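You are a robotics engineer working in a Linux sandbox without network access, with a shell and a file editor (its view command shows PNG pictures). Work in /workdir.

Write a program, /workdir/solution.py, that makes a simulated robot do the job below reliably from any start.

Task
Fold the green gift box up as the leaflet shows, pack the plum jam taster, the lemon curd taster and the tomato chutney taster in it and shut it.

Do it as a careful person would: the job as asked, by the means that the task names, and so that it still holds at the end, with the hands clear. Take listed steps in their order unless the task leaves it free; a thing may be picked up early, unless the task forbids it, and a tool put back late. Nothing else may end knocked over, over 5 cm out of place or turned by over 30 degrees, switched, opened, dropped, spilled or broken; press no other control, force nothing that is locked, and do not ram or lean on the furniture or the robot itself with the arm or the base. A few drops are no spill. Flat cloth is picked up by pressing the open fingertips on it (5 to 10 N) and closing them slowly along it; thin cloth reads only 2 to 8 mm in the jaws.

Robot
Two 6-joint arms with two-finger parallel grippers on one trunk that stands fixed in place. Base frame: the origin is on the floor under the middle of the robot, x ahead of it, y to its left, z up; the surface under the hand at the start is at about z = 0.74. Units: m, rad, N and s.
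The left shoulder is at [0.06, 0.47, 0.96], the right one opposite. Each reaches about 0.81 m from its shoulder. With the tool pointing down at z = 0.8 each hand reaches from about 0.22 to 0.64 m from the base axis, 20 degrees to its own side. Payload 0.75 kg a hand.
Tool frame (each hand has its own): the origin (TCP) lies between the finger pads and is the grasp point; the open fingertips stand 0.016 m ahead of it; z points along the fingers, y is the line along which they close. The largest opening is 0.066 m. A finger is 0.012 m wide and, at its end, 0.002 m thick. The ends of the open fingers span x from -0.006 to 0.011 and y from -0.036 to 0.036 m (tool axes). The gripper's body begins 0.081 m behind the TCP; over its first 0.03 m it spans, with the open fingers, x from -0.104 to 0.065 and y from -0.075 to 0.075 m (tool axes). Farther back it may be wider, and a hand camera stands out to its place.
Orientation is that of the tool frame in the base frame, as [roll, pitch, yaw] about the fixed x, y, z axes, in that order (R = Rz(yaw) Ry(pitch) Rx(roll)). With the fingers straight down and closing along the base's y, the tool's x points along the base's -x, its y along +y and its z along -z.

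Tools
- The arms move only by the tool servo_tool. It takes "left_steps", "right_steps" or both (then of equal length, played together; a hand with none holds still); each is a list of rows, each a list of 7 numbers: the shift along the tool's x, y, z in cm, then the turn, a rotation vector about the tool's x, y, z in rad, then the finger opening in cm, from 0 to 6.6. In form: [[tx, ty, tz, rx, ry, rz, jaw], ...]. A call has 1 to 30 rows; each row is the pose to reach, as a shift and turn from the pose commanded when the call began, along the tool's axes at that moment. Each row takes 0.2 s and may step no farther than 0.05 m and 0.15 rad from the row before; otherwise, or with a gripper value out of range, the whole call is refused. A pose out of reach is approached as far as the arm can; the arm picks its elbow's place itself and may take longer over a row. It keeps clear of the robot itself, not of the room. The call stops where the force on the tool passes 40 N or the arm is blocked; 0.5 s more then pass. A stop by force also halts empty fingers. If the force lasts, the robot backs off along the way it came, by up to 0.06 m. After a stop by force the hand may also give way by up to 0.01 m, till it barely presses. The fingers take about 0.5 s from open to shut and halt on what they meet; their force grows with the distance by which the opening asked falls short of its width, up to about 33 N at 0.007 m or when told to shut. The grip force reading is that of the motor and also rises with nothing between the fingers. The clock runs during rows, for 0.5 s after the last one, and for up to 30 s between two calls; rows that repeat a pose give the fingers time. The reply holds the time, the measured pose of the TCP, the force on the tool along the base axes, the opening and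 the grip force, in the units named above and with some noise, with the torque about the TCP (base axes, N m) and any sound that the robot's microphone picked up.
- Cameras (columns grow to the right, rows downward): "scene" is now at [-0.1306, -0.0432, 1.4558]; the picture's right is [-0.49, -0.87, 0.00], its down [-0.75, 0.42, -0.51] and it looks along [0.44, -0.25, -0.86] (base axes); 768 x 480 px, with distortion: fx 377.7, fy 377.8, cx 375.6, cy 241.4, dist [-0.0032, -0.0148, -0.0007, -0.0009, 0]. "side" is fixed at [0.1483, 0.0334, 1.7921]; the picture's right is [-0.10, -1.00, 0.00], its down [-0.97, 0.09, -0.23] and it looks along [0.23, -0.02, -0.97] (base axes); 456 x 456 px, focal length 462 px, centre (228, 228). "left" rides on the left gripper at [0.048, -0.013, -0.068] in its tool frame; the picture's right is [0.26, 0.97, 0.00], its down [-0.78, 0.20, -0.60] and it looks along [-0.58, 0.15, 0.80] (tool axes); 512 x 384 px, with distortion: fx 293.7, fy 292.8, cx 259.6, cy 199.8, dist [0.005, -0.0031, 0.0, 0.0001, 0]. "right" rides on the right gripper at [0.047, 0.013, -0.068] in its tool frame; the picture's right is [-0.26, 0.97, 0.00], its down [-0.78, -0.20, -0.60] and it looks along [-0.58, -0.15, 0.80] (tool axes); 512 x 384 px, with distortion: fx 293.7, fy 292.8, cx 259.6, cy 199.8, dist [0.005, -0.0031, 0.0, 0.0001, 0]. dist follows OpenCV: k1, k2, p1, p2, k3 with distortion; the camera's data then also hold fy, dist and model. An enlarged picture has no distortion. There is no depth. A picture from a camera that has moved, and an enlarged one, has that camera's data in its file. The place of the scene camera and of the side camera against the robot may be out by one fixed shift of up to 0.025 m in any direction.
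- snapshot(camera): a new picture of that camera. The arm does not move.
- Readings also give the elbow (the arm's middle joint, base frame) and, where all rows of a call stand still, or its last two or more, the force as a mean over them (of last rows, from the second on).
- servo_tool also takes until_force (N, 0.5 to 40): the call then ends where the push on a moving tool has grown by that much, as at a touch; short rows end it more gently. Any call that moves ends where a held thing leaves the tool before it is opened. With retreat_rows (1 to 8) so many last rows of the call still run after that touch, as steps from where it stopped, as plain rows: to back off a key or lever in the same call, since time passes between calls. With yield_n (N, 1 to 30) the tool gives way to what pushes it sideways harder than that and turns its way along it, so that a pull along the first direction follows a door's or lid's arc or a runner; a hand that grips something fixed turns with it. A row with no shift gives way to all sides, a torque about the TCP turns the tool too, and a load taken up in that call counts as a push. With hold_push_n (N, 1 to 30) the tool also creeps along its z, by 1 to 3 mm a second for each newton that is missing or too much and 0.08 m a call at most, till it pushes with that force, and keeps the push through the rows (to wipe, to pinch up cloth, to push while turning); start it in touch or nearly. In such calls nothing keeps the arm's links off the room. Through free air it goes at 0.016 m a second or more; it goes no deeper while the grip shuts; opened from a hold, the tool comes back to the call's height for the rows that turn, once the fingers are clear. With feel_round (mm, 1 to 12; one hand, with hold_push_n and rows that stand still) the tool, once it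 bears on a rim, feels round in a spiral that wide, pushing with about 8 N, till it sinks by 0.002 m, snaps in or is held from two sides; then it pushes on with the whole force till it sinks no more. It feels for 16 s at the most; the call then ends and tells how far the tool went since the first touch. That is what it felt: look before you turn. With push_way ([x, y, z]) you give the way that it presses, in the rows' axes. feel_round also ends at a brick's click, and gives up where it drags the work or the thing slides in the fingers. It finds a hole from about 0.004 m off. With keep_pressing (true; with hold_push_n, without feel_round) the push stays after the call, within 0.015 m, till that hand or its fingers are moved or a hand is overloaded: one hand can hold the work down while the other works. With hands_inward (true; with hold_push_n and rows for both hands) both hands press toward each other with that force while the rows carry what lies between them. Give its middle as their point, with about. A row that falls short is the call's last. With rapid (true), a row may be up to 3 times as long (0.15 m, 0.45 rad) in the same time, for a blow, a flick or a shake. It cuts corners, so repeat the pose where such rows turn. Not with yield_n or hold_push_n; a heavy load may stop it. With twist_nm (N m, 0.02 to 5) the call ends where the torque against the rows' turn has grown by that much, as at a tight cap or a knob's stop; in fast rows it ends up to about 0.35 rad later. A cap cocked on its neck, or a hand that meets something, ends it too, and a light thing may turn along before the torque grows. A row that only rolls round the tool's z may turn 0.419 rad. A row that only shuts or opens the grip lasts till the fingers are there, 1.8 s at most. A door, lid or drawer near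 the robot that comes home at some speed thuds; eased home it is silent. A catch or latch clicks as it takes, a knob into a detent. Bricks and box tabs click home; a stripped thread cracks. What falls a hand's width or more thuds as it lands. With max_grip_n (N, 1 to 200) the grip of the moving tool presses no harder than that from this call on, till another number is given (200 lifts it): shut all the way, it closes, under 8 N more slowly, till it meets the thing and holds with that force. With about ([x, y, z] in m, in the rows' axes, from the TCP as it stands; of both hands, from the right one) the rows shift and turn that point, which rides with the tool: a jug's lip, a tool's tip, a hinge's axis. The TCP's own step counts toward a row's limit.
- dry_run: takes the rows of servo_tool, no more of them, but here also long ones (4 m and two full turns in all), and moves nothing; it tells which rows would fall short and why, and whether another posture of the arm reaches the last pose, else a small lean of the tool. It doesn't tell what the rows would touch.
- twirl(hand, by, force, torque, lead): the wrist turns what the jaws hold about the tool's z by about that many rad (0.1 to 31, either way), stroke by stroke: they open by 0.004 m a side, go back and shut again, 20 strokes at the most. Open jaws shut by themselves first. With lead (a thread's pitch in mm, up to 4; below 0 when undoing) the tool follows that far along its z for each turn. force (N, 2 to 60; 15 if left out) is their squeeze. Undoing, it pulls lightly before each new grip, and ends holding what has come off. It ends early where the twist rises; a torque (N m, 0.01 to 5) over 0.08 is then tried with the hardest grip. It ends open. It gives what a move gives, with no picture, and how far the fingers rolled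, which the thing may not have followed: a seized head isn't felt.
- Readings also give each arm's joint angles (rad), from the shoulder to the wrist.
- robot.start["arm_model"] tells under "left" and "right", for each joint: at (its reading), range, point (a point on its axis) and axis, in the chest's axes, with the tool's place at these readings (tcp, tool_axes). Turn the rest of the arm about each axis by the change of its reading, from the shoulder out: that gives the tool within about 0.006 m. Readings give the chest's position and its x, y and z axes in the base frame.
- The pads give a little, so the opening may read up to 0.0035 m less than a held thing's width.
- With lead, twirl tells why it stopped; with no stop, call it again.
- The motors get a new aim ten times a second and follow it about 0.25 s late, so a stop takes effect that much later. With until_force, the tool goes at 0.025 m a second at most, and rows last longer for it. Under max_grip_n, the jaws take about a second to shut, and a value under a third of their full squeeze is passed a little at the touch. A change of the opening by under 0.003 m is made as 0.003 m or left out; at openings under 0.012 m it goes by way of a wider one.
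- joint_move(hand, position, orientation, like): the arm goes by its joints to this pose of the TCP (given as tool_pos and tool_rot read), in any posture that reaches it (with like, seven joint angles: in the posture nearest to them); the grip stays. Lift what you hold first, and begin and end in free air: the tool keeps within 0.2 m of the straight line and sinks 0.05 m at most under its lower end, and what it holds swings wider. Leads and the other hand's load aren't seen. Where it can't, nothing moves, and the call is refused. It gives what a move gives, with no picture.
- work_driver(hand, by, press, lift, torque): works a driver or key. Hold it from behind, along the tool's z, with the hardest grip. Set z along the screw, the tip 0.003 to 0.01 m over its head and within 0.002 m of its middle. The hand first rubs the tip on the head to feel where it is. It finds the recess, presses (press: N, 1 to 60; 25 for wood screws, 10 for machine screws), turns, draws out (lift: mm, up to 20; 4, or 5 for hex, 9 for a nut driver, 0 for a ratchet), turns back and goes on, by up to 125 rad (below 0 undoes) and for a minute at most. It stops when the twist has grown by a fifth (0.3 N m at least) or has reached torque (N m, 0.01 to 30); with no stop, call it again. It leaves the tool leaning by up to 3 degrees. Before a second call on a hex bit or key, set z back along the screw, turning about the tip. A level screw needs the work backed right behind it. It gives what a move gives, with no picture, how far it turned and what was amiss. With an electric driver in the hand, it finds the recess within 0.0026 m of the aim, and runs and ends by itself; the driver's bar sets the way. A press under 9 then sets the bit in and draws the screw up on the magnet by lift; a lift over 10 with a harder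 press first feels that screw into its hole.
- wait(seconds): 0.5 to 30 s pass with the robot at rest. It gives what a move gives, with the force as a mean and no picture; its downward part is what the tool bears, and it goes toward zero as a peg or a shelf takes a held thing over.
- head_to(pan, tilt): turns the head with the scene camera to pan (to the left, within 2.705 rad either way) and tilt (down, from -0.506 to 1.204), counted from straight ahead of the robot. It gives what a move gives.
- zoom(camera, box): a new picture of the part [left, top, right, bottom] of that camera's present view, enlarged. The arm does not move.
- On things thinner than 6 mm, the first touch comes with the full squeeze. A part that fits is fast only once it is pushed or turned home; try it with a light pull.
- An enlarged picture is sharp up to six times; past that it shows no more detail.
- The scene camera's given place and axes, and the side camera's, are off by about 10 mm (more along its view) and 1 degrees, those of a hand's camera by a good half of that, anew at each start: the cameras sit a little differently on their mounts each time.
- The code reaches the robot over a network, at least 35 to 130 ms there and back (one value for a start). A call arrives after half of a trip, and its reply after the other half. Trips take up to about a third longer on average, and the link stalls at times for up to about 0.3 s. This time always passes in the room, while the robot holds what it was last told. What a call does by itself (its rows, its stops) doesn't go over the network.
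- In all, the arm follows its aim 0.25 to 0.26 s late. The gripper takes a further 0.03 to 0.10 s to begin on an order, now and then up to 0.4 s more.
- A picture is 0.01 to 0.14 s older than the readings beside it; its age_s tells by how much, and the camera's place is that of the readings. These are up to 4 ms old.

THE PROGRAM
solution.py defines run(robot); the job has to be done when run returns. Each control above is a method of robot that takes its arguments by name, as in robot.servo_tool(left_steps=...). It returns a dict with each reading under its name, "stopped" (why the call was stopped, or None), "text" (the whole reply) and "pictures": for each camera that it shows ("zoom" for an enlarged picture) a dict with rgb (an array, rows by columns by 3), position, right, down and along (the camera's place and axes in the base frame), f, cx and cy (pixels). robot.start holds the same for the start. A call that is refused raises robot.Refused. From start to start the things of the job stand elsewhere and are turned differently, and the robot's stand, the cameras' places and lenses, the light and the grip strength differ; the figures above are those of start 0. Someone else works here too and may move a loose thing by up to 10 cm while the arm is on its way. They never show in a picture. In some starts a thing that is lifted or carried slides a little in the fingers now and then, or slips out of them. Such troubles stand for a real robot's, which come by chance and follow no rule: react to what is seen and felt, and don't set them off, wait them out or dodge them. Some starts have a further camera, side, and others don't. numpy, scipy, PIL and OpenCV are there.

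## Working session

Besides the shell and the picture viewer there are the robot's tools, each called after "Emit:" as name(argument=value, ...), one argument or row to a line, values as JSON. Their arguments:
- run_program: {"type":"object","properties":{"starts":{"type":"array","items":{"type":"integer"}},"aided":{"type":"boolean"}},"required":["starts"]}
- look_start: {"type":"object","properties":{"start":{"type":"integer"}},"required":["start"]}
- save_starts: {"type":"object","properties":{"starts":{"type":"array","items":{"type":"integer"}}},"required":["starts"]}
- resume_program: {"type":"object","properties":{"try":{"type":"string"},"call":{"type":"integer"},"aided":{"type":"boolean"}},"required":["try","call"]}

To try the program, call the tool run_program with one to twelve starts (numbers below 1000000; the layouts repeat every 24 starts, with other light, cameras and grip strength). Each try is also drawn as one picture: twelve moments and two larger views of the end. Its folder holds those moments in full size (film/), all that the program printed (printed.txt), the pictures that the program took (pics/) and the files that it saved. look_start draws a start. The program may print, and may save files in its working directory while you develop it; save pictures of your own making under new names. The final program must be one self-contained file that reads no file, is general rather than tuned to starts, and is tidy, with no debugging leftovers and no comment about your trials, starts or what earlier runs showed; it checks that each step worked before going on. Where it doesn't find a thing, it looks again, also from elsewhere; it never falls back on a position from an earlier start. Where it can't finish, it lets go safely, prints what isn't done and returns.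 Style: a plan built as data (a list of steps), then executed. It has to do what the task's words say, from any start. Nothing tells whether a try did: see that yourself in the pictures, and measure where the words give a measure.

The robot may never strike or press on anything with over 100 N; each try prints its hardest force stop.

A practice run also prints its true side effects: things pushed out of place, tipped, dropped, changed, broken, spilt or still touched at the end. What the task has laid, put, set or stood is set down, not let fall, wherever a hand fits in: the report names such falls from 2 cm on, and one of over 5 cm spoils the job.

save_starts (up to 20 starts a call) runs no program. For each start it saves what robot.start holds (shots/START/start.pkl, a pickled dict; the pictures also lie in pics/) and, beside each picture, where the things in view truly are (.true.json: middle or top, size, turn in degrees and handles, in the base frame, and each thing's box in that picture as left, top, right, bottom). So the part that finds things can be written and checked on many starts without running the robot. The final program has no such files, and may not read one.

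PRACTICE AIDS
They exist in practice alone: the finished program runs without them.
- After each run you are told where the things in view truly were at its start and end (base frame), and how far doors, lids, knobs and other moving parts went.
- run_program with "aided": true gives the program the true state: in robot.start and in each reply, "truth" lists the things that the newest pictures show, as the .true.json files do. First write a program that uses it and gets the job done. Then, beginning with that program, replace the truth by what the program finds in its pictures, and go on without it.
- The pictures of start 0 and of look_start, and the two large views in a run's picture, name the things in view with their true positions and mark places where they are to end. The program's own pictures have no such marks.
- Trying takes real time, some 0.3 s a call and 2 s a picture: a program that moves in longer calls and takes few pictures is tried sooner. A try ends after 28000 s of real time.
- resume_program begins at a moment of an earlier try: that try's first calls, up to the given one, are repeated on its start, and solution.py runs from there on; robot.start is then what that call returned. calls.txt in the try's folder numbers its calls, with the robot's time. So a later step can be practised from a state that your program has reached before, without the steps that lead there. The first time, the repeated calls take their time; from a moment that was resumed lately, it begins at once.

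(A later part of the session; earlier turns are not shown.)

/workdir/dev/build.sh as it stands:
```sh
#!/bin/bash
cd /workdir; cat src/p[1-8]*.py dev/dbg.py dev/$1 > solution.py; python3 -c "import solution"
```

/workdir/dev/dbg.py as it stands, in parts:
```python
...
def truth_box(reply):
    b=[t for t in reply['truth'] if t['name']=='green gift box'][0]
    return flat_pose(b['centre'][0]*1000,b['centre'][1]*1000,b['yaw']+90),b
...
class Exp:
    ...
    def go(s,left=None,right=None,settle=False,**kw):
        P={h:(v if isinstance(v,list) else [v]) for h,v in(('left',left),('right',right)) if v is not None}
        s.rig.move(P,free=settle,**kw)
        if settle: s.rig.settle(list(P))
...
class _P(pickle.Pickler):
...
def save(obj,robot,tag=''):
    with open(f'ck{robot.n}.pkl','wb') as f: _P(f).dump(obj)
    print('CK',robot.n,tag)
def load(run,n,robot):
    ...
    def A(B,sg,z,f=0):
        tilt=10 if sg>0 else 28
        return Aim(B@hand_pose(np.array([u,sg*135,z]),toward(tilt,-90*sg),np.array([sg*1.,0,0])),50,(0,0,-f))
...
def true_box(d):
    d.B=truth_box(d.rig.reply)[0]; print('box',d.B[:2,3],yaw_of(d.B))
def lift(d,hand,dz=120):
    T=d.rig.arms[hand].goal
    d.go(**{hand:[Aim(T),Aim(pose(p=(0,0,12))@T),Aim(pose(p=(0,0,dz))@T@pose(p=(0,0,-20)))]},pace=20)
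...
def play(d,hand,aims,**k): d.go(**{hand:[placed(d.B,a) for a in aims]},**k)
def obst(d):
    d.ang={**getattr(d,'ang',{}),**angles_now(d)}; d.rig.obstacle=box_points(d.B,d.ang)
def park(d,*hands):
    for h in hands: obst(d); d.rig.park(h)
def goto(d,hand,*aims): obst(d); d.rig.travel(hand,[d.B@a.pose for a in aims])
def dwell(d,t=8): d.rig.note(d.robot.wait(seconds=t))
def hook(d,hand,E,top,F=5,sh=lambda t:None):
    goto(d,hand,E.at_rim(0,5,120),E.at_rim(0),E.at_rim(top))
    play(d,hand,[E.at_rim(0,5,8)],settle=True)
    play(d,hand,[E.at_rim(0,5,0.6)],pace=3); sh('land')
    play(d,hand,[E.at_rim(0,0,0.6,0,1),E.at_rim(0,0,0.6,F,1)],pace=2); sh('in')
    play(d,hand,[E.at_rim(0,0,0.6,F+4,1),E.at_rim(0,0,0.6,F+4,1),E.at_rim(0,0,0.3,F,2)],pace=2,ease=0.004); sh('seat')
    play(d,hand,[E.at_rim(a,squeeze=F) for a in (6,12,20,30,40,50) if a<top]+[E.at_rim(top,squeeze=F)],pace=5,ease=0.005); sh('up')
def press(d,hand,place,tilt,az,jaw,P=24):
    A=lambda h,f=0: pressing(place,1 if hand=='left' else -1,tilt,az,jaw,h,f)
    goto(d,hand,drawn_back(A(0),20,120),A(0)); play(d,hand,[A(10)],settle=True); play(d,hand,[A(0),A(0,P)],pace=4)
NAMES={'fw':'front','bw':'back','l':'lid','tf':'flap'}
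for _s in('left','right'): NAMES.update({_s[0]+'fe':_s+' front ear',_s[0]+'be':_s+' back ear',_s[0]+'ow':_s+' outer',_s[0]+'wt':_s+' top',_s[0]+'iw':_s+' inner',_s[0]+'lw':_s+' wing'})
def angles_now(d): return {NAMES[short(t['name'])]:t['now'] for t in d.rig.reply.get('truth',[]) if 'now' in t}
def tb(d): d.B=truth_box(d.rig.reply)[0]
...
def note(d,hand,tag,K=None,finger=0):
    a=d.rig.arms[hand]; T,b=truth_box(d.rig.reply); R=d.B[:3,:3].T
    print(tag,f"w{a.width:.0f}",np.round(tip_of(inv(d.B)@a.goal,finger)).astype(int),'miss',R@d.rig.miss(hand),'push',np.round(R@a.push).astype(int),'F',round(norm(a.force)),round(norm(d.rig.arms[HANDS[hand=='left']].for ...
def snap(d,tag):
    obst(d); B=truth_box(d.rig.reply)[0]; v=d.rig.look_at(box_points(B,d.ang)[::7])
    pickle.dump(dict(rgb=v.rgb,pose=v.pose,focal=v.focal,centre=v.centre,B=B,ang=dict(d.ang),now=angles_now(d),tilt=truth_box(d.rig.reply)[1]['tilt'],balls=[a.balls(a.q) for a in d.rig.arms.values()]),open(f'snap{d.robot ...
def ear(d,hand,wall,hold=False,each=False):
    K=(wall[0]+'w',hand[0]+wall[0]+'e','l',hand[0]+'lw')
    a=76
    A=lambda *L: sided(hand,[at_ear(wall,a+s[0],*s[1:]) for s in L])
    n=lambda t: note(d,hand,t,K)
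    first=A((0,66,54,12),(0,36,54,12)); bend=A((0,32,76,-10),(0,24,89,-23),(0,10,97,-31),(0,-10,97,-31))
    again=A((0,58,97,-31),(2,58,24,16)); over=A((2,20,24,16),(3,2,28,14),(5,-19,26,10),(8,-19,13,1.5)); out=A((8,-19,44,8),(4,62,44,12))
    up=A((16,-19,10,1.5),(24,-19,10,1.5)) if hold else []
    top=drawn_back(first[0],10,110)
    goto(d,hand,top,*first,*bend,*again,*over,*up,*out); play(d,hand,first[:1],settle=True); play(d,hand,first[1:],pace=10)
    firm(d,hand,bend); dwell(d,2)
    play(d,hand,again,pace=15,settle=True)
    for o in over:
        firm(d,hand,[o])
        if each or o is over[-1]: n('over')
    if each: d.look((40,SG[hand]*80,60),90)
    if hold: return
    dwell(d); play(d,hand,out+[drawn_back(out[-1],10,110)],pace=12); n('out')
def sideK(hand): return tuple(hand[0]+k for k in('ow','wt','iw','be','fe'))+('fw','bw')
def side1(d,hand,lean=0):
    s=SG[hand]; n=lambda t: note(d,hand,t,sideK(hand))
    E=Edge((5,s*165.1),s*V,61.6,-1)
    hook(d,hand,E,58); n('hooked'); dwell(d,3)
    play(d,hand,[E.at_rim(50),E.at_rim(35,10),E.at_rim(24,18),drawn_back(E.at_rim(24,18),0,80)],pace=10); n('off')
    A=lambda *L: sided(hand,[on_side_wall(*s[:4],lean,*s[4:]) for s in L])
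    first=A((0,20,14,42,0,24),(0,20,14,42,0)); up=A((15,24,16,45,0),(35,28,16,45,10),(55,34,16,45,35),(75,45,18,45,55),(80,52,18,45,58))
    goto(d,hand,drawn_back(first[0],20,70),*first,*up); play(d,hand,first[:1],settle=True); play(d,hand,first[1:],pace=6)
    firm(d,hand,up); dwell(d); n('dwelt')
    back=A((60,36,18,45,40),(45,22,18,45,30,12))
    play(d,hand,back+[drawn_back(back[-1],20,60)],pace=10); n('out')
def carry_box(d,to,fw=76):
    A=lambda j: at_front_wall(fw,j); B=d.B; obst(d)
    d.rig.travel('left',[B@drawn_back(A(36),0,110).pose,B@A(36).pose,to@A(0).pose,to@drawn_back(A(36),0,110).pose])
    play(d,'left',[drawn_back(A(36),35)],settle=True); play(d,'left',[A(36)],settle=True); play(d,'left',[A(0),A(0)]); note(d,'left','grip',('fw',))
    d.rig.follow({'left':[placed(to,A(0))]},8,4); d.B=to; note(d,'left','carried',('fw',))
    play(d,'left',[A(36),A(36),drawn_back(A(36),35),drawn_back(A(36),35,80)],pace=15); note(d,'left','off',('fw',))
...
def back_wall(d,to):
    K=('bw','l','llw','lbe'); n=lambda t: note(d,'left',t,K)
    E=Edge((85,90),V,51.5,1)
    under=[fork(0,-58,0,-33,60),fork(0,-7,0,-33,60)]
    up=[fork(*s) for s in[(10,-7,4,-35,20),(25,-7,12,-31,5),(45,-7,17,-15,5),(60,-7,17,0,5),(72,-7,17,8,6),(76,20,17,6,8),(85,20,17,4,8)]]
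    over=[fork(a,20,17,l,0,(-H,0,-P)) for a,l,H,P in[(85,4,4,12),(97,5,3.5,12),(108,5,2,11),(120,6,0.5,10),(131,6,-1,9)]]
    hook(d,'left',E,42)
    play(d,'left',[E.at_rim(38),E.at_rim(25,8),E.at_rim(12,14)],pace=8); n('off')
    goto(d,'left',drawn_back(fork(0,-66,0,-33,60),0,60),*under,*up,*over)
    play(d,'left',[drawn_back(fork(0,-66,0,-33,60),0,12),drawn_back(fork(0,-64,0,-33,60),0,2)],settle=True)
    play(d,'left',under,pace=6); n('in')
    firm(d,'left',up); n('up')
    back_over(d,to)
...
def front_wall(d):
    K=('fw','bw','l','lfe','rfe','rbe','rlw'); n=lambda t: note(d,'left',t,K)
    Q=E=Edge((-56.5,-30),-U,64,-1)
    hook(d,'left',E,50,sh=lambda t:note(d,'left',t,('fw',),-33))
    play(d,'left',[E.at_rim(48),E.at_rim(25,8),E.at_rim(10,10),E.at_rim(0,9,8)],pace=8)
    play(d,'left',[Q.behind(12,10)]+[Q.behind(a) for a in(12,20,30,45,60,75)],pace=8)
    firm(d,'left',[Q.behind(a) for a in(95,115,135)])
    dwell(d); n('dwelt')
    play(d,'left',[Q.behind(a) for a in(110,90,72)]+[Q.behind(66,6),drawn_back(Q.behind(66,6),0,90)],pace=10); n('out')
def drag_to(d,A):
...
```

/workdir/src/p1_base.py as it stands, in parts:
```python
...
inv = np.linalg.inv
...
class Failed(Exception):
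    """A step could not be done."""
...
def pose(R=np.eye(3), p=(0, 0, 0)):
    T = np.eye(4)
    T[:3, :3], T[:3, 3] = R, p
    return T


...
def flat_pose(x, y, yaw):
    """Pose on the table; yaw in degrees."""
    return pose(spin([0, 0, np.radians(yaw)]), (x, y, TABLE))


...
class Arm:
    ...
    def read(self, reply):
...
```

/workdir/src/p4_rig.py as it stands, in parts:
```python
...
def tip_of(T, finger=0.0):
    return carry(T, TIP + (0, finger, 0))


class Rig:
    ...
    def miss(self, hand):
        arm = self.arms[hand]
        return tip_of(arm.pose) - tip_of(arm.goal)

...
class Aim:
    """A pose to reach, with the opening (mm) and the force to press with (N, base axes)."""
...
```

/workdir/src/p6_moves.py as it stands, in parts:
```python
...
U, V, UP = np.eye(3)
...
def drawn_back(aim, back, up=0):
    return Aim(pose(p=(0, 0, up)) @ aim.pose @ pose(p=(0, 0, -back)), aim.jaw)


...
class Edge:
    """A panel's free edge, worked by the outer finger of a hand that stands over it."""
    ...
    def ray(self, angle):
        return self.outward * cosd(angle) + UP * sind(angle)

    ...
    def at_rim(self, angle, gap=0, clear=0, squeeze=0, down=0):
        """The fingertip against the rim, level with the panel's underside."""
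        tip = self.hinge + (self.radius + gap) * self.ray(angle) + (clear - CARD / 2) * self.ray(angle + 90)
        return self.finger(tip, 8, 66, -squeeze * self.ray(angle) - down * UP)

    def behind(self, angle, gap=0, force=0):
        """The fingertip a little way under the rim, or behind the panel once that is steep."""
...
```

Emit:
resume_program(
  try="054_start0",
  call=142,
  aided=true,
)

```text
start 0: the program ran to its end; ended at 346 s after 109 calls; force stops 0; side effects: gift is still touched; picture: runs/057_start0/film.png
truly, at the start (base frame, m): green gift box middle [0.322, 0.047, 0.741], turned -105.0 degrees; plum jam taster middle [0.404, -0.336, 0.764], turned 13.0 degrees; green gift box inside top [0.326, 0.046, 0.743], turned -105.0 degrees; lemon curd taster middle [0.39, -0.274, 0.764], turned 13.0 degrees; tomato chutney taster middle [0.376, -0.213, 0.764], turned 13.0 degrees; green gift box back wall middle [0.408, 0.024, 0.741], turned to -0.0 degrees (shut 90.0, open 0.0); green gift box right back ear middle [0.377, -0.087, 0.741], turned to 0.0 degrees (shut 90.0, open 0.0); green gift box right outer wall middle [0.29, -0.075, 0.741], turned to -0.0 degrees (shut 90.0, open 0.0); taster tray middle [0.39, -0.274, 0.746], turned 13.0 degrees; green gift box right wall top middle [0.281, -0.11, 0.741], turned to 0.0 degrees (shut 90.0, open 0.0); green gift box front wall middle [0.236, 0.069, 0.741], turned to 0.0 degrees (shut 90.0, open 0.0); green gift box lid middle [0.493, 0.002, 0.741], turned to -0.0 degrees (shut 90.0, open 0.0); green gift box right front ear middle [0.208, -0.042, 0.741], turned to -0.0 degrees (shut 90.0, open 0.0); green gift box right lid wing middle [0.466, -0.1, 0.741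], turned to 0.0 degrees (shut 90.0, open 0.0); green gift box right inner wall middle [0.272, -0.144, 0.741], turned to 0.0 degrees (shut 90.0, open 0.0); green gift box left back ear middle [0.436, 0.136, 0.741], turned to 0.0 degrees (shut 90.0, open 0.0)
truly, at the end (base frame, m): green gift box middle [0.39, 0.229, 0.741], turned -100.0 degrees; plum jam taster middle [0.404, -0.336, 0.764], turned 13.0 degrees; green gift box inside top [0.394, 0.228, 0.743], turned -100.0 degrees; lemon curd taster middle [0.39, -0.274, 0.764], turned 13.0 degrees; tomato chutney taster middle [0.376, -0.213, 0.764], turned 13.0 degrees; green gift box front wall middle [0.303, 0.244, 0.741], turned to -0.0 degrees (shut 90.0, open 0.0); green gift box right outer wall middle [0.369, 0.105, 0.742], turned to 0.0 degrees (shut 90.0, open 0.0); green gift box right back ear middle [0.436, 0.104, 0.771], turned to 0.0 degrees (shut 90.0, open 0.0); green gift box right wall top middle [0.363, 0.069, 0.742], turned to 0.3 degrees (shut 90.0, open 0.0); green gift box right front ear middle [0.284, 0.13, 0.742], turned to 0.5 degrees (shut 90.0, open 0.0); green gift box back wall middle [0.456, 0.218, 0.772], turned to 71.1 degrees (shut 90.0, open 0.0); green gift box right inner wall middle [0.357, 0.035, 0.742], turned to 0.0 degrees (shut 90.0, open 0.0); green gift box right lid wing middle [0.466, 0.108, 0.855], turned to 0.0 degrees (shut 90.0, open 0.0); green gift box lid middle [0.484, 0.213, 0.855], turned to 0.3 degrees (shut 90.0, open 0.0); green gift box left front ear middle [0.323, 0.357, 0.742], turned to 1.2 degrees (shut 90.0, open 0.0); green gift box left outer wall middle [0.411, 0.353, 0.742], turned to -0.0 degrees (shut 90.0, open 0.0)
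truly, parts that move: green gift box back wall turns from 90 (shut) to 0 (open) degrees: -0 at the start, -0 to 72.4 on the way, 71.1 at the end; green gift box right back ear turns from 90 (shut) to 0 (open) degrees: 0 at the start, 0 to 0 on the way, 0 at the end; green gift box right outer wall turns from 90 (shut) to 0 (open) degrees: -0 at the start, -0 to -0 on the way, 0 at the end; green gift box right wall top turns from 90 (shut) to 0 (open) degrees: 0 at the start, 0 to 0.3 on the way, 0.3 at the end; green gift box front wall turns from 90 (shut) to 0 (open) degrees: 0 at the start, 0 to 9.1 on the way, -0 at the end; green gift box lid turns from 90 (shut) to 0 (open) degrees: -0 at the start, -0 to 0.3 on the way, 0.3 at the end; green gift box right front ear turns from 90 (shut) to 0 (open) degrees: -0 at the start, -0 to 0.6 on the way, 0.5 at the end; green gift box right lid wing turns from 90 (shut) to 0 (open) degrees: 0 at the start, 0 to 0 on the way, 0 at the end
(5, 0, 5, 0.005) seat [-123.     0.2] [-14.   4.  17.] up [-117.4    8.8] fw 7.3 box 2
(5, 0, 1, 0.005) seat [-119.1    1.2] [-9.  2.  2.] up [-116.9   10.7] fw 8.6 box 2
(5, 0, 5, 0.001) seat [-119.1    1.5] [-9.  2.  2.] up [-106.9   14.5] fw 1.0 box 2
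(5, 0, 1, 0.001) seat [-119.6    1.3] [-11.   2.   3.] up [-117.2   10.4] fw 8.3 box 2
(3, 3, 5, 0.005) seat [-118.9    0.9] [-6.  2.  2.] up [-118.4    9.6] fw 7.9 box 1
(3, 3, 1, 0.005) seat [-119.6    0.4] [-8.  2.  4.] up [-118.9   10.6] fw 9.1 box 0
(3, 3, 1, 0.001) seat [-119.2    0.3] [-7.  2.  6.] up [-118.7    7.7] fw 6.6 box 1
(3, 0, 1, 0.001) seat [-123.8   -0. ] [-10.   4.  10.] up [-113.1   13.7] fw 0.0 box 1
(2, 3, 1, 0.001) seat [-124.9    0.1] [-9.  3.  8.] up [-114.6   11.6] fw 0.7 box 0
(5, 4, 1, 0.005) seat [-117.8    0.1] [-10.   2.   9.] up [-117.2    9.2] fw 8.0 box 3
(5, 4, 5, 0.005) seat [-117.4    0. ] [-10.   4.   8.] up [-116.2    8.9] fw 7.8 box 4
(5, 0, 5, 0.005) seat [-124.5    0.1] [-15.   6.  17.] up [-117.1    7.6] fw 6.1 box 3
```

```bash
cd /workdir && python3 - <<'E'
p='dev/dbg.py'; s=open(p).read()
a=s.index("def hook("); b=s.index("def press(")
s=s[:a]+'''def hook(d,hand,E,top,sh=lambda t:None):
    goto(d,hand,E.at_rim(0,5,120),E.at_rim(0),E.at_rim(top))
    play(d,hand,[E.at_rim(0,5,8)],settle=True)
    play(d,hand,[E.at_rim(0,5,0.6)],pace=3)
    play(d,hand,[E.at_rim(0,0,0.6,0,1),E.at_rim(0,0,0.6,5,1)],pace=2)
    play(d,hand,[E.at_rim(a,0,0.6,f) for a,f in((2,5),(5,3.5),(9,3.5))],pace=0.7,ease=0.008); sh('start')
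    play(d,hand,[E.at_rim(a,squeeze=3.3+a/35) for a in np.linspace(14,top,6)],pace=3,ease=0.005); sh('up')
'''+s[b:]
s=s.replace("over=A((2,20,24,16),(3,2,28,14),(5,-19,26,10),(8,-19,13,1.5))","over=A((2,20,24,20),(3,2,28,20),(5,-19,26,14),(8,-19,13,1.5))").replace("(2,58,24,16))","(2,58,24,20))")
open(p,'w').write(s)
E
cat > dev/e38.py <<'E'
def run(robot):
    d,robot=load('054_start0',142,robot); tb(d)
    front_wall(d); tb(d); snap(d,'front'); save(d,robot,'front')
    ear(d,'left','front'); tb(d); snap(d,'lfe')
    ear(d,'left','back'); snap(d,'lbe'); lift(d,'right'); park(d,'right'); tb(d); save(d,robot,'left ears')
    carry_box(d,flat_pose(345,225,-13)); tb(d); snap(d,'C'); save(d,robot,'C')
    press(d,'left',(-5,30),25,90,40); ear(d,'right','front'); snap(d,'rfe'); ear(d,'right','back'); tb(d); snap(d,'rbe')
    side1(d,'right'); park(d,'right'); snap(d,'side1'); lift(d,'left'); tb(d); save(d,robot,'side1')
    carry_box(d,flat_pose(335,120,0)); park(d,'left'); true_box(d); snap(d,'D'); save(d,robot,'D')
E
dev/build.sh e38.py
```

```text
(no output)
```

Emit:
resume_program(
  try="054_start0",
  call=142,
  aided=true,
)

```text
start 0: the program ran to its end; ended at 561 s after 219 calls; force stops 0; side effects: none; picture: runs/058_start0/film.png
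truly, at the start (base frame, m): green gift box middle [0.322, 0.047, 0.741], turned -105.0 degrees; plum jam taster middle [0.404, -0.336, 0.764], turned 13.0 degrees; green gift box inside top [0.326, 0.046, 0.743], turned -105.0 degrees; lemon curd taster middle [0.39, -0.274, 0.764], turned 13.0 degrees; tomato chutney taster middle [0.376, -0.213, 0.764], turned 13.0 degrees; green gift box back wall middle [0.408, 0.024, 0.741], turned to -0.0 degrees (shut 90.0, open 0.0); green gift box right back ear middle [0.377, -0.087, 0.741], turned to 0.0 degrees (shut 90.0, open 0.0); green gift box right outer wall middle [0.29, -0.075, 0.741], turned to -0.0 degrees (shut 90.0, open 0.0); taster tray middle [0.39, -0.274, 0.746], turned 13.0 degrees; green gift box right wall top middle [0.281, -0.11, 0.741], turned to 0.0 degrees (shut 90.0, open 0.0); green gift box front wall middle [0.236, 0.069, 0.741], turned to 0.0 degrees (shut 90.0, open 0.0); green gift box lid middle [0.493, 0.002, 0.741], turned to -0.0 degrees (shut 90.0, open 0.0); green gift box right front ear middle [0.208, -0.042, 0.741], turned to -0.0 degrees (shut 90.0, open 0.0); green gift box right lid wing middle [0.466, -0.1, 0.741], turned to 0.0 degrees (shut 90.0, open 0.0); green gift box right inner wall middle [0.272, -0.144, 0.741], turned to 0.0 degrees (shut 90.0, open 0.0); green gift box left back ear middle [0.436, 0.136, 0.741], turned to 0.0 degrees (shut 90.0, open 0.0)
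truly, at the end (base frame, m): green gift box middle [0.374, 0.228, 0.741], turned -92.0 degrees; plum jam taster middle [0.404, -0.336, 0.764], turned 13.0 degrees; green gift box inside top [0.378, 0.228, 0.743], turned -92.0 degrees; lemon curd taster middle [0.39, -0.274, 0.764], turned 13.0 degrees; tomato chutney taster middle [0.376, -0.213, 0.764], turned 13.0 degrees; green gift box left lid wing middle [0.468, 0.331, 0.857], turned to 1.3 degrees (shut 90.0, open 0.0); green gift box left inner wall middle [0.38, 0.425, 0.742], turned to -0.1 degrees (shut 90.0, open 0.0); green gift box left wall top middle [0.379, 0.39, 0.742], turned to 0.7 degrees (shut 90.0, open 0.0); green gift box tuck flap middle [0.49, 0.225, 0.936], turned to 0.0 degrees (shut 90.0, open 0.0); green gift box left back ear middle [0.418, 0.319, 0.778], turned to 85.2 degrees (shut 90.0, open 0.0); green gift box left front ear middle [0.29, 0.346, 0.742], turned to 1.1 degrees (shut 90.0, open 0.0); green gift box left outer wall middle [0.378, 0.354, 0.742], turned to 0.1 degrees (shut 90.0, open 0.0); green gift box lid middle [0.465, 0.226, 0.856], turned to -1.2 degrees (shut 90.0, open 0.0); taster tray middle [0.39, -0.274, 0.746], turned 13.0 degrees; green gift box back wall middle [0.439, 0.226, 0.773], turned to 73.6 degrees (shut 90.0, open 0.0); green gift box front wall middle [0.285, 0.231, 0.742], turned to 0.0 degrees (shut 90.0, open 0.0)
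truly, parts that move: green gift box back wall turns from 90 (shut) to 0 (open) degrees: -0 at the start, -0 to 87.9 on the way, 73.6 at the end; green gift box right back ear turns from 90 (shut) to 0 (open) degrees: 0 at the start, -1.4 to 146.8 on the way, 85.1 at the end; green gift box right outer wall turns from 90 (shut) to 0 (open) degrees: -0 at the start, -0 to 1.3 on the way, 0 at the end; green gift box right wall top turns from 90 (shut) to 0 (open) degrees: 0 at the start, 0 to 0.3 on the way, 0.1 at the end; green gift box front wall turns from 90 (shut) to 0 (open) degrees: 0 at the start, 0 to 6.5 on the way, 0 at the end; green gift box lid turns from 90 (shut) to 0 (open) degrees: -0 at the start, -3.5 to 0.3 on the way, -1.2 at the end; green gift box right front ear turns from 90 (shut) to 0 (open) degrees: -0 at the start, -0 to 1.2 on the way, 1.1 at the end; green gift box right lid wing turns from 90 (shut) to 0 (open) degrees: 0 at the start, -0.4 to 1.3 on the way, -0.4 at the end
start w66 [-120  -30   11] miss [ 2.7  1.3 -2.8] push [ 3  0 -1] F 7 24 box [3 0 1] -1 0 fw=6.5
up w66 [-99 -30  50] miss [ 6.2  3.7 -2.8] push [ 3  0 -4] F 4 24 box [3 0 1] -1 0 fw=-0.0
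dwelt w44 [  3 -30  49] miss [1.1 0.1 0.5] push [-2  2  5] F 3 24 box [3 0 1] -1 0 bw=72.1 fw=-0.0 l=0.3 rbe=0.0 rfe=0.6 rlw=0.0
out w66 [-55 -30 150] miss [ 0.9 -1.8 -0.3] push [0 0 0] F 2 24 box [3 0 1] -1 0 bw=72.1 fw=-0.0 l=0.3 rbe=0.0 rfe=0.6 rlw=0.0
CK 162 front
over w15 [-55  71  44] miss [ 0.2  0.8 -0.4] push [0 0 0] F 3 24 box [0 0 1] 0 0 fw=-0.0 lfe=1.3
out w54 [-50 157 164] miss [ 2.3  0.8 -1.2] push [0 0 0] F 2 23 box [0 0 1] 0 0 fw=-0.0 l=0.3 llw=-0.2
over w15 [56 71 50] miss [ 0.9  2.6 -0.1] push [-1 -1  1] F 3 24 box [-1 -1  2] 0 0 bw=84.3 l=-0.5 lbe=148.7 llw=0.9
out w55 [ 49 161 165] miss [2.  3.9 0.8] push [0 0 0] F 2 24 box [-1 -1  1] 1 0 bw=74.0 l=-0.5 lbe=85.3 llw=1.4
CK 229 left ears
grip w0 [-67  25  42] miss [1.3 0.1 0.3] push [0 0 0] F 2 2 box [0 0 1] 0 0 fw=0.0
carried w0 [-67  25  42] miss [-1.7  0.5 -0. ] push [0 0 0] F 3 3 box [24 10  1] 11 0 fw=0.0
off w36 [-75  34 155] miss [ 1.5 -1.6  1.2] push [0 0 0] F 2 3 box [24 10  1] 11 0 fw=0.0
CK 243 C
over w15 [-55 -71  44] miss [ 0.9 -0.  -0.8] push [-2 -3  2] F 5 30 box [ 1 -1  1] 0 0 fw=0.0 l=-0.5 rfe=1.2
out w55 [ -50 -157  164] miss [0.5 1.1 0.7] push [0 0 0] F 3 30 box [ 1 -1  1] 0 0 fw=0.0 l=-0.5
over w15 [ 56 -71  50] miss [ 5.2 -3.9 -1.9] push [-2 -2  2] F 11 32 box [2 0 1] 0 0 bw=81.3 l=-2.7 rbe=146.0 rlw=1.3
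out w55 [  49 -161  165] miss [-0.4 -0.2 -0.8] push [0 0 0] F 4 29 box [2 0 1] 0 0 bw=74.0 l=-1.2 rbe=85.1 rlw=-0.4
hooked w64 [   5 -166   58] miss [-11.1   6.6  -1.4] push [ 0  3 -4] F 9 29 box [0 0 1] 0 0 bw=74.0 fw=0.0 rbe=85.1 rfe=1.1 riw=-0.0 row=-0.0 rwt=0.1
off w64 [   5 -206  117] miss [ 1.5  0.8 -0.5] push [0 0 0] F 3 28 box [0 0 1] 0 0 bw=74.0 fw=0.0 rbe=85.1 riw=-0.0 rwt=0.1
dwelt w58 [  5 -96  84] miss [-0.2  0.5  2. ] push [0 0 0] F 5 29 box [0 0 1] 0 0 bw=74.0 fw=0.0 rbe=85.1 riw=-0.1 row=-0.0 rwt=0.1
out w29 [   5 -200  155] miss [-0.4  0.3 -2.3] push [0 0 0] F 3 29 box [0 0 1] 0 0 bw=74.0 fw=0.0 rbe=85.1
CK 346 side1
grip w0 [-67  25  42] miss [ 1.1 -1.5 -0.1] push [0 0 0] F 1 1 box [0 0 1] 0 0 fw=0.0
carried w0 [-67  25  42] miss [-1.   0.5 -2.1] push [-1  2  4] F 2 1 box [ 39 108   1] -2 0 fw=0.0
off w36 [-75  34 155] miss [ 0.2 -1.7  1.7] push [0 0 0] F 2 1 box [ 39 108   1] -2 0 fw=0.0
box [374. 228.] -2.0
CK 361 D
```

```bash
cd /workdir && head -c 1500 $(ls -d runs/* | tail -1)/printed.txt
```

```text
start w66 [-120  -30   11] miss [ 2.7  1.3 -2.8] push [ 3  0 -1] F 7 24 box [3 0 1] -1 0 fw=6.5
up w66 [-99 -30  50] miss [ 6.2  3.7 -2.8] push [ 3  0 -4] F 4 24 box [3 0 1] -1 0 fw=-0.0
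dwelt w44 [  3 -30  49] miss [1.1 0.1 0.5] push [-2  2  5] F 3 24 box [3 0 1] -1 0 bw=72.1 fw=-0.0 l=0.3 rbe=0.0 rfe=0.6 rlw=0.0
out w66 [-55 -30 150] miss [ 0.9 -1.8 -0.3] push [0 0 0] F 2 24 box [3 0 1] -1 0 bw=72.1 fw=-0.0 l=0.3 rbe=0.0 rfe=0.6 rlw=0.0
CK 162 front
over w15 [-55  71  44] miss [ 0.2  0.8 -0.4] push [0 0 0] F 3 24 box [0 0 1] 0 0 fw=-0.0 lfe=1.3
out w54 [-50 157 164] miss [ 2.3  0.8 -1.2] push [0 0 0] F 2 23 box [0 0 1] 0 0 fw=-0.0 l=0.3 llw=-0.2
over w15 [56 71 50] miss [ 0.9  2.6 -0.1] push [-1 -1  1] F 3 24 box [-1 -1  2] 0 0 bw=84.3 l=-0.5 lbe=148.7 llw=0.9
out w55 [ 49 161 165] miss [2.  3.9 0.8] push [0 0 0] F 2 24 box [-1 -1  1] 1 0 bw=74.0 l=-0.5 lbe=85.3 llw=1.4
CK 229 left ears
grip w0 [-67  25  42] miss [1.3 0.1 0.3] push [0 0 0] F 2 2 box [0 0 1] 0 0 fw=0.0
carried w0 [-67  25  42] miss [-1.7  0.5 -0. ] push [0 0 0] F 3 3 box [24 10  1] 11 0 fw=0.0
off w36 [-75  34 155] miss [ 1.5 -1.6  1.2] push [0 0 0] F 2 3 box [24 10  1] 11 0 fw=0.0
CK 243 C
over w15 [-55 -71  44] miss [ 0.9 -0.  -0.8] push [-2 -3  2] F 5 30 box [ 1 -1  1] 0 0 fw=0.0 l=-0.5 rfe=1.2
out w55 [ -50 -157  164] miss [0.5 1.1 0.7] push [0 0 0] F 3 30 box [ 1 -1  1] 0 0 fw=0.0 l=-0.5
over w15 [ 56 -71  50] miss [ 5.2 -3.9 -1.9] push [-2 -2  2] F 11 32 box [2 0 1] 0 0 bw=81.3 l=-2.7 rbe=146.0 rlw=1.3
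```

```bash
cd /workdir && python3 - <<'E'
p='dev/dbg.py'; s=open(p).read()
a=s.index("def hook("); b=s.index("def press(")
s=s[:a]+'''def hook(d,hand,E,top,key,F=5):
  for attempt in range(3):
    tb(d); goto(d,hand,E.at_rim(0,5,120),E.at_rim(0),E.at_rim(top))
    play(d,hand,[E.at_rim(0,5,8)],settle=True)
    play(d,hand,[E.at_rim(0,4,0.6)],pace=3)
    play(d,hand,[E.at_rim(0,0,0.6,1,1),E.at_rim(0,0,0.6,3,1),E.at_rim(0,0,0.6,F,1)],pace=1)
    play(d,hand,[E.at_rim(2.5,0,0,F)],pace=0.7,ease=0.008)
    g=np.clip(d.rig.miss(hand)@d.B[:3,:3]@E.outward,-5,1); d.B=d.B@pose(p=g*E.outward)
    play(d,hand,[E.at_rim(9,squeeze=F)],pace=1,ease=0.008)
    play(d,hand,[E.at_rim(a,squeeze=F) for a in np.linspace(14,top,6)],pace=3,ease=0.005)
    obst(d); got=sum(d.ang[k] for k in key); print('hook',key[0],round(g,1),round(got),round(d.rig.miss(hand)@d.B[:3,:3]@E.ray(top),1))
    if got>top-18: return
    play(d,hand,[E.at_rim(top,10),drawn_back(E.at_rim(top,10),0,60)])
  raise Failed('hook')
def need(d,**kw):
    obst(d)
    for k,v in kw.items():
        if d.ang[NAMES[k]]<v: raise Failed(f'{k}={d.ang[NAMES[k]]}')
'''+s[b:]
s=s.replace("hook(d,'left',E,50,sh=lambda t:note(d,'left',t,('fw',),-33))","hook(d,'left',E,50,['front'])")
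s=s.replace("hook(d,'left',E,42)","hook(d,'left',E,42,['left back ear'])").replace("hook(d,hand,E,58); n('hooked');","hook(d,hand,E,58,[hand+' top',hand+' inner']);")
s=s.replace("pace=12); n('out')\ndef sideK","pace=12); n('out'); need(d,**{K[1]:75})\ndef sideK")
s=s.replace("drawn_back(Q.behind(66,6),0,90)],pace=10); n('out')","drawn_back(Q.behind(66,6),0,90)],pace=10); n('out'); need(d,fw=60)")
open(p,'w').write(s)
E
dev/build.sh e38.py
```

```text
(no output)
```

Emit:
resume_program(
  try="054_start0",
  call=142,
  aided=true,
)

```text
start 0: the program crashed; ended at 266 s after 33 calls; force stops 0; side effects: gift is still touched; picture: runs/059_start0/film.png
truly, at the start (base frame, m): green gift box middle [0.322, 0.047, 0.741], turned -105.0 degrees; plum jam taster middle [0.404, -0.336, 0.764], turned 13.0 degrees; green gift box inside top [0.326, 0.046, 0.743], turned -105.0 degrees; lemon curd taster middle [0.39, -0.274, 0.764], turned 13.0 degrees; tomato chutney taster middle [0.376, -0.213, 0.764], turned 13.0 degrees; green gift box back wall middle [0.408, 0.024, 0.741], turned to -0.0 degrees (shut 90.0, open 0.0); green gift box right back ear middle [0.377, -0.087, 0.741], turned to 0.0 degrees (shut 90.0, open 0.0); green gift box right outer wall middle [0.29, -0.075, 0.741], turned to -0.0 degrees (shut 90.0, open 0.0); taster tray middle [0.39, -0.274, 0.746], turned 13.0 degrees; green gift box right wall top middle [0.281, -0.11, 0.741], turned to 0.0 degrees (shut 90.0, open 0.0); green gift box front wall middle [0.236, 0.069, 0.741], turned to 0.0 degrees (shut 90.0, open 0.0); green gift box lid middle [0.493, 0.002, 0.741], turned to -0.0 degrees (shut 90.0, open 0.0); green gift box right front ear middle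 [0.208, -0.042, 0.741], turned to -0.0 degrees (shut 90.0, open 0.0); green gift box right lid wing middle [0.466, -0.1, 0.741], turned to 0.0 degrees (shut 90.0, open 0.0); green gift box right inner wall middle [0.272, -0.144, 0.741], turned to 0.0 degrees (shut 90.0, open 0.0); green gift box left back ear middle [0.436, 0.136, 0.741], turned to 0.0 degrees (shut 90.0, open 0.0)
truly, at the end (base frame, m): green gift box middle [0.385, 0.23, 0.741], turned -98.0 degrees; plum jam taster middle [0.404, -0.336, 0.764], turned 13.0 degrees; green gift box inside top [0.389, 0.229, 0.743], turned -98.0 degrees; lemon curd taster middle [0.39, -0.274, 0.764], turned 13.0 degrees; tomato chutney taster middle [0.376, -0.213, 0.764], turned 13.0 degrees; green gift box right outer wall middle [0.367, 0.105, 0.742], turned to 0.0 degrees (shut 90.0, open 0.0); green gift box right back ear middle [0.434, 0.107, 0.771], turned to 0.0 degrees (shut 90.0, open 0.0); green gift box right wall top middle [0.362, 0.07, 0.742], turned to 0.3 degrees (shut 90.0, open 0.0); green gift box back wall middle [0.451, 0.22, 0.772], turned to 71.3 degrees (shut 90.0, open 0.0); green gift box right inner wall middle [0.357, 0.035, 0.742], turned to 0.0 degrees (shut 90.0, open 0.0); green gift box right front ear middle [0.282, 0.128, 0.742], turned to 0.5 degrees (shut 90.0, open 0.0); green gift box right lid wing middle [0.463, 0.111, 0.855], turned to 0.0 degrees (shut 90.0, open 0.0); green gift box front wall middle [0.297, 0.242, 0.742], turned to 0.2 degrees (shut 90.0, open 0.0); green gift box lid middle [0.478, 0.216, 0.855], turned to 0.3 degrees (shut 90.0, open 0.0); green gift box left back ear middle [0.463, 0.335, 0.772], turned to 9.4 degrees (shut 90.0, open 0.0);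 green gift box left front ear middle [0.314, 0.356, 0.742], turned to 1.2 degrees (shut 90.0, open 0.0)
truly, parts that move: green gift box back wall turns from 90 (shut) to 0 (open) degrees: -0 at the start, -0 to 72.4 on the way, 71.3 at the end; green gift box right back ear turns from 90 (shut) to 0 (open) degrees: 0 at the start, 0 to 0 on the way, 0 at the end; green gift box right outer wall turns from 90 (shut) to 0 (open) degrees: -0 at the start, -0 to -0 on the way, 0 at the end; green gift box right wall top turns from 90 (shut) to 0 (open) degrees: 0 at the start, 0 to 0.3 on the way, 0.3 at the end; green gift box front wall turns from 90 (shut) to 0 (open) degrees: 0 at the start, 0 to 6.3 on the way, 0.2 at the end; green gift box lid turns from 90 (shut) to 0 (open) degrees: -0 at the start, -0 to 0.3 on the way, 0.3 at the end; green gift box right front ear turns from 90 (shut) to 0 (open) degrees: -0 at the start, -0 to 0.6 on the way, 0.5 at the end; green gift box right lid wing turns from 90 (shut) to 0 (open) degrees: 0 at the start, 0 to 0 on the way, 0 at the end
hook front -2.5 0 -7.2
hook front -2.4 0 -3.6
hook front -2.4 0 -5.6
Traceback (most recent call last):
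  File "solution.py", line 1115, in run
    front_wall(d); tb(d); snap(d,'front'); save(d,robot,'front')
    ~~~~~~~~~~^^^
  File "solution.py", line 1100, in front_wall
    hook(d,'left',E,50,['front'])
    ~~~~^^^^^^^^^^^^^^^^^^^^^^^^^
  File "solution.py", line 1003, in hook
    raise Failed('hook')
<run_path>.Failed: hook
```

```bash
cd /workdir && cat > dev/e39.py <<'E'
def run(robot):
    d,robot=load('054_start0',142,robot); hand='left'; F=5
    for v,P,H in((-30,24,0),(-55,30,-3)):
        tb(d); E=Edge((-56.5,v),-U,64,-1)
        R=d.rig.arms['right']; d.go(right=[Aim(R.goal,None,(H,0,-P))]); print('R',R.force)
        goto(d,hand,E.at_rim(0,5,120),E.at_rim(0),E.at_rim(50))
        play(d,hand,[E.at_rim(0,5,8)],settle=True)
        play(d,hand,[E.at_rim(0,4,0.3)],pace=3)
        play(d,hand,[E.at_rim(0,0,0.3,1,1),E.at_rim(0,0,0.3,3,1),E.at_rim(0,0,0.3,F,1)],pace=1)
        for a in(2.5,6,10,14,18,22,26,31,37,43):
            play(d,hand,[E.at_rim(a,squeeze=F)],pace=1.5,ease=0.008)
            T=truth_box(d.rig.reply)[0]; fw=angles_now(d)['front']; p=tip_of(inv(T)@d.rig.arms[hand].pose,-33)-E.hinge
            print(a,'fw',fw,'r,n',round(p@E.ray(fw),1),round(p@E.ray(fw+90),1),'v',round(p[1]),'F',np.round(d.rig.arms[hand].force),'box',round((inv(d.B)@T)[0,3]))
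            if a>9 and fw<2: break
        play(d,hand,[E.at_rim(a,10),drawn_back(E.at_rim(a,10),0,60)])
        if fw>2: break
E
dev/build.sh e39.py
```

```text
(no output)
```

Emit:
resume_program(
  try="054_start0",
  call=142,
  aided=true,
)

```text
start 0: the program ran to its end; ended at 251 s after 31 calls; force stops 0; side effects: gift is still touched; picture: runs/060_start0/film.png
truly, at the start (base frame, m): green gift box middle [0.322, 0.047, 0.741], turned -105.0 degrees; plum jam taster middle [0.404, -0.336, 0.764], turned 13.0 degrees; green gift box inside top [0.326, 0.046, 0.743], turned -105.0 degrees; lemon curd taster middle [0.39, -0.274, 0.764], turned 13.0 degrees; tomato chutney taster middle [0.376, -0.213, 0.764], turned 13.0 degrees; green gift box back wall middle [0.408, 0.024, 0.741], turned to -0.0 degrees (shut 90.0, open 0.0); green gift box right back ear middle [0.377, -0.087, 0.741], turned to 0.0 degrees (shut 90.0, open 0.0); green gift box right outer wall middle [0.29, -0.075, 0.741], turned to -0.0 degrees (shut 90.0, open 0.0); taster tray middle [0.39, -0.274, 0.746], turned 13.0 degrees; green gift box right wall top middle [0.281, -0.11, 0.741], turned to 0.0 degrees (shut 90.0, open 0.0); green gift box front wall middle [0.236, 0.069, 0.741], turned to 0.0 degrees (shut 90.0, open 0.0); green gift box lid middle [0.493, 0.002, 0.741], turned to -0.0 degrees (shut 90.0, open 0.0); green gift box right front ear middle [0.208, -0.042, 0.741], turned to -0.0 degrees (shut 90.0, open 0.0); green gift box right lid wing middle [0.466, -0.1, 0.741], turned to 0.0 degrees (shut 90.0, open 0.0); green gift box right inner wall middle [0.272, -0.144, 0.741], turned to 0.0 degrees (shut 90.0, open 0.0); green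 gift box left back ear middle [0.436, 0.136, 0.741], turned to 0.0 degrees (shut 90.0, open 0.0)
truly, at the end (base frame, m): green gift box middle [0.373, 0.229, 0.741], turned -93.0 degrees; plum jam taster middle [0.404, -0.336, 0.764], turned 13.0 degrees; green gift box inside top [0.377, 0.229, 0.743], turned -93.0 degrees; lemon curd taster middle [0.39, -0.274, 0.764], turned 13.0 degrees; tomato chutney taster middle [0.376, -0.213, 0.764], turned 13.0 degrees; green gift box right outer wall middle [0.366, 0.103, 0.742], turned to 0.0 degrees (shut 90.0, open 0.0); green gift box right back ear middle [0.432, 0.11, 0.771], turned to 0.0 degrees (shut 90.0, open 0.0); green gift box right wall top middle [0.364, 0.068, 0.742], turned to 0.3 degrees (shut 90.0, open 0.0); green gift box back wall middle [0.44, 0.225, 0.773], turned to 72.0 degrees (shut 90.0, open 0.0); green gift box right front ear middle [0.279, 0.12, 0.743], turned to 0.6 degrees (shut 90.0, open 0.0); green gift box right inner wall middle [0.362, 0.032, 0.742], turned to 0.0 degrees (shut 90.0, open 0.0); green gift box front wall middle [0.285, 0.234, 0.743], turned to 1.9 degrees (shut 90.0, open 0.0); green gift box right lid wing middle [0.46, 0.118, 0.856], turned to 0.0 degrees (shut 90.0, open 0.0); green gift box lid middle [0.466, 0.224, 0.856], turned to 0.3 degrees (shut 90.0, open 0.0); green gift box left back ear middle [0.442, 0.34, 0.772], turned to 9.3 degrees (shut 90.0, open 0.0); green gift box left outer wall middle [0.381, 0.355, 0.742], turned to 0.1 degrees (shut 90.0, open 0.0)
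truly, parts that move: green gift box back wall turns from 90 (shut) to 0 (open) degrees: -0 at the start, -0 to 72.4 on the way, 72 at the end; green gift box right back ear turns from 90 (shut) to 0 (open) degrees: 0 at the start, 0 to 0 on the way, 0 at the end; green gift box right outer wall turns from 90 (shut) to 0 (open) degrees: -0 at the start, -0 to -0 on the way, 0 at the end; green gift box right wall top turns from 90 (shut) to 0 (open) degrees: 0 at the start, 0 to 0.3 on the way, 0.3 at the end; green gift box front wall turns from 90 (shut) to 0 (open) degrees: 0 at the start, 0 to 17.8 on the way, 1.9 at the end; green gift box lid turns from 90 (shut) to 0 (open) degrees: -0 at the start, -0 to 0.3 on the way, 0.3 at the end; green gift box right front ear turns from 90 (shut) to 0 (open) degrees: -0 at the start, -0 to 0.6 on the way, 0.6 at the end; green gift box right lid wing turns from 90 (shut) to 0 (open) degrees: 0 at the start, 0 to 0 on the way, 0 at the end
R [-0.   0.3 23.5]
2.5 fw -0.0 r,n 63.0 -1.4 v 0 F [-8.  1. -2.] box 1
6 fw 4.6 r,n 63.4 -1.0 v 0 F [-8.  2. -4.] box 2
10 fw 7.4 r,n 63.3 -1.0 v 0 F [-8.  1. -4.] box 2
14 fw 12.1 r,n 62.5 -0.9 v -1 F [-7.  1. -4.] box 2
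18 fw 14.1 r,n 63.2 -0.3 v 0 F [-6.  1. -5.] box 3
22 fw 0.1 r,n 50.8 22.9 v 0 F [-0. -1. -2.] box 4
R [-2.3 -4.  32.6]
2.5 fw 0.2 r,n 63.6 -1.5 v 0 F [-10.  -0.  -2.] box 0
6 fw 4.5 r,n 63.4 -1.4 v 0 F [-10.  -0.  -3.] box 0
10 fw 7.5 r,n 63.2 -1.3 v 0 F [-10.  -1.  -4.] box 0
14 fw 11.0 r,n 63.1 -1.1 v 0 F [-8.  0. -4.] box 0
18 fw 13.6 r,n 63.5 -0.8 v 0 F [-7. -0. -5.] box 0
22 fw 17.8 r,n 63.5 -0.6 v 0 F [-7. -2. -5.] box 0
26 fw 1.9 r,n 45.8 25.5 v 4 F [-1.  0. -2.] box 0
```

```bash
cd /workdir && python3 - <<'E'
p='dev/dbg.py'; s=open(p).read()
a=s.index("def hook("); b=s.index("def need(")
s=s[:a]+'''def hook(d,hand,E,top,key,F=5):
  got=lambda: (obst(d),round(sum(d.ang[k] for k in key)))[1]
  for attempt in range(3):
    tb(d); goto(d,hand,E.at_rim(0,5,120),E.at_rim(0),E.behind(top))
    play(d,hand,[E.at_rim(0,5,8)],settle=True)
    play(d,hand,[E.at_rim(0,4,0.3)],pace=3)
    play(d,hand,[E.at_rim(0,0,0.3,f,1) for f in(1,3,F)],pace=1)
    play(d,hand,[E.at_rim(a,squeeze=F) for a in(3,13)],pace=0.8,ease=0.008); g1=got()
    play(d,hand,[E.at_rim(12,squeeze=2),E.at_rim(11,2),E.at_rim(10,7)],pace=1.5,ease=0.004); g2=got()
    play(d,hand,[E.behind(6,10),E.behind(6)],pace=3)
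    play(d,hand,[E.behind(a) for a in np.linspace(12,top,6)],pace=5)
    print('hook',key[0],g1,g2,got())
    if got()>top-22: return
    play(d,hand,[E.behind(top,10),drawn_back(E.behind(top,10),0,60)])
  raise Failed('hook')
def unhook(d,hand,E,top):
    play(d,hand,[E.behind(top-10),E.behind(top/2,4),E.behind(top/3,14),drawn_back(E.behind(top/3,14),0,70)],pace=8)
'''+s[b:]
s=s.replace("""def press(d,hand,place,tilt,az,jaw,P=24):""","""def press(d,hand,place,tilt,az,jaw,P=24,H=(0,0,0)):""")
s=s.replace("play(d,hand,[A(0),A(0,P)],pace=4)\n","""play(d,hand,[A(0),A(0,18)],pace=4)
    f=d.rig.arms[hand].force[2]; P=18+np.clip(0.8*(31-f),0,12); play(d,hand,[Aim(A(0).pose,jaw,H-P*UP)]); print('pin',round(f),round(P),d.rig.arms[hand].force)
""")
s=s.replace("""    Q=E=Edge((-56.5,-30),-U,64,-1)
    hook(d,'left',E,50,['front'])
    play(d,'left',[E.at_rim(48),E.at_rim(25,8),E.at_rim(10,10),E.at_rim(0,9,8)],pace=8)
    play(d,'left',[Q.behind(12,10)]+[Q.behind(a) for a in(12,20,30,45,60,75)],pace=8)
""","""    Q=E=Edge((-56.5,-30),-U,64,-1)
    hook(d,'left',E,75,['front'])
""")
s=s.replace("""    hook(d,'left',E,42,['left back ear'])
    play(d,'left',[E.at_rim(38),E.at_rim(25,8),E.at_rim(12,14)],pace=8); n('off')""","""    hook(d,'left',E,46,['left back ear']); unhook(d,'left',E,46); n('off')""")
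s=s.replace("""hook(d,hand,E,58,[hand+' top',hand+' inner']); dwell(d,3)
    play(d,hand,[E.at_rim(50),E.at_rim(35,10),E.at_rim(24,18),drawn_back(E.at_rim(24,18),0,80)],pace=10); n('off')""","""hook(d,hand,E,62,[hand+' top',hand+' inner']); dwell(d,3); unhook(d,hand,E,62); n('off')""")
open(p,'w').write(s)
E
sed -i "s/d,robot=load('054_start0',142,robot); tb(d)/d,robot=load('053_start0',136,robot); tb(d); press(d,'right',(28,-70),48,84,16,H=(-3,0,0))/" dev/e38.py; dev/build.sh e38.py; grep -c unhook dev/dbg.py
```

```text
3
```

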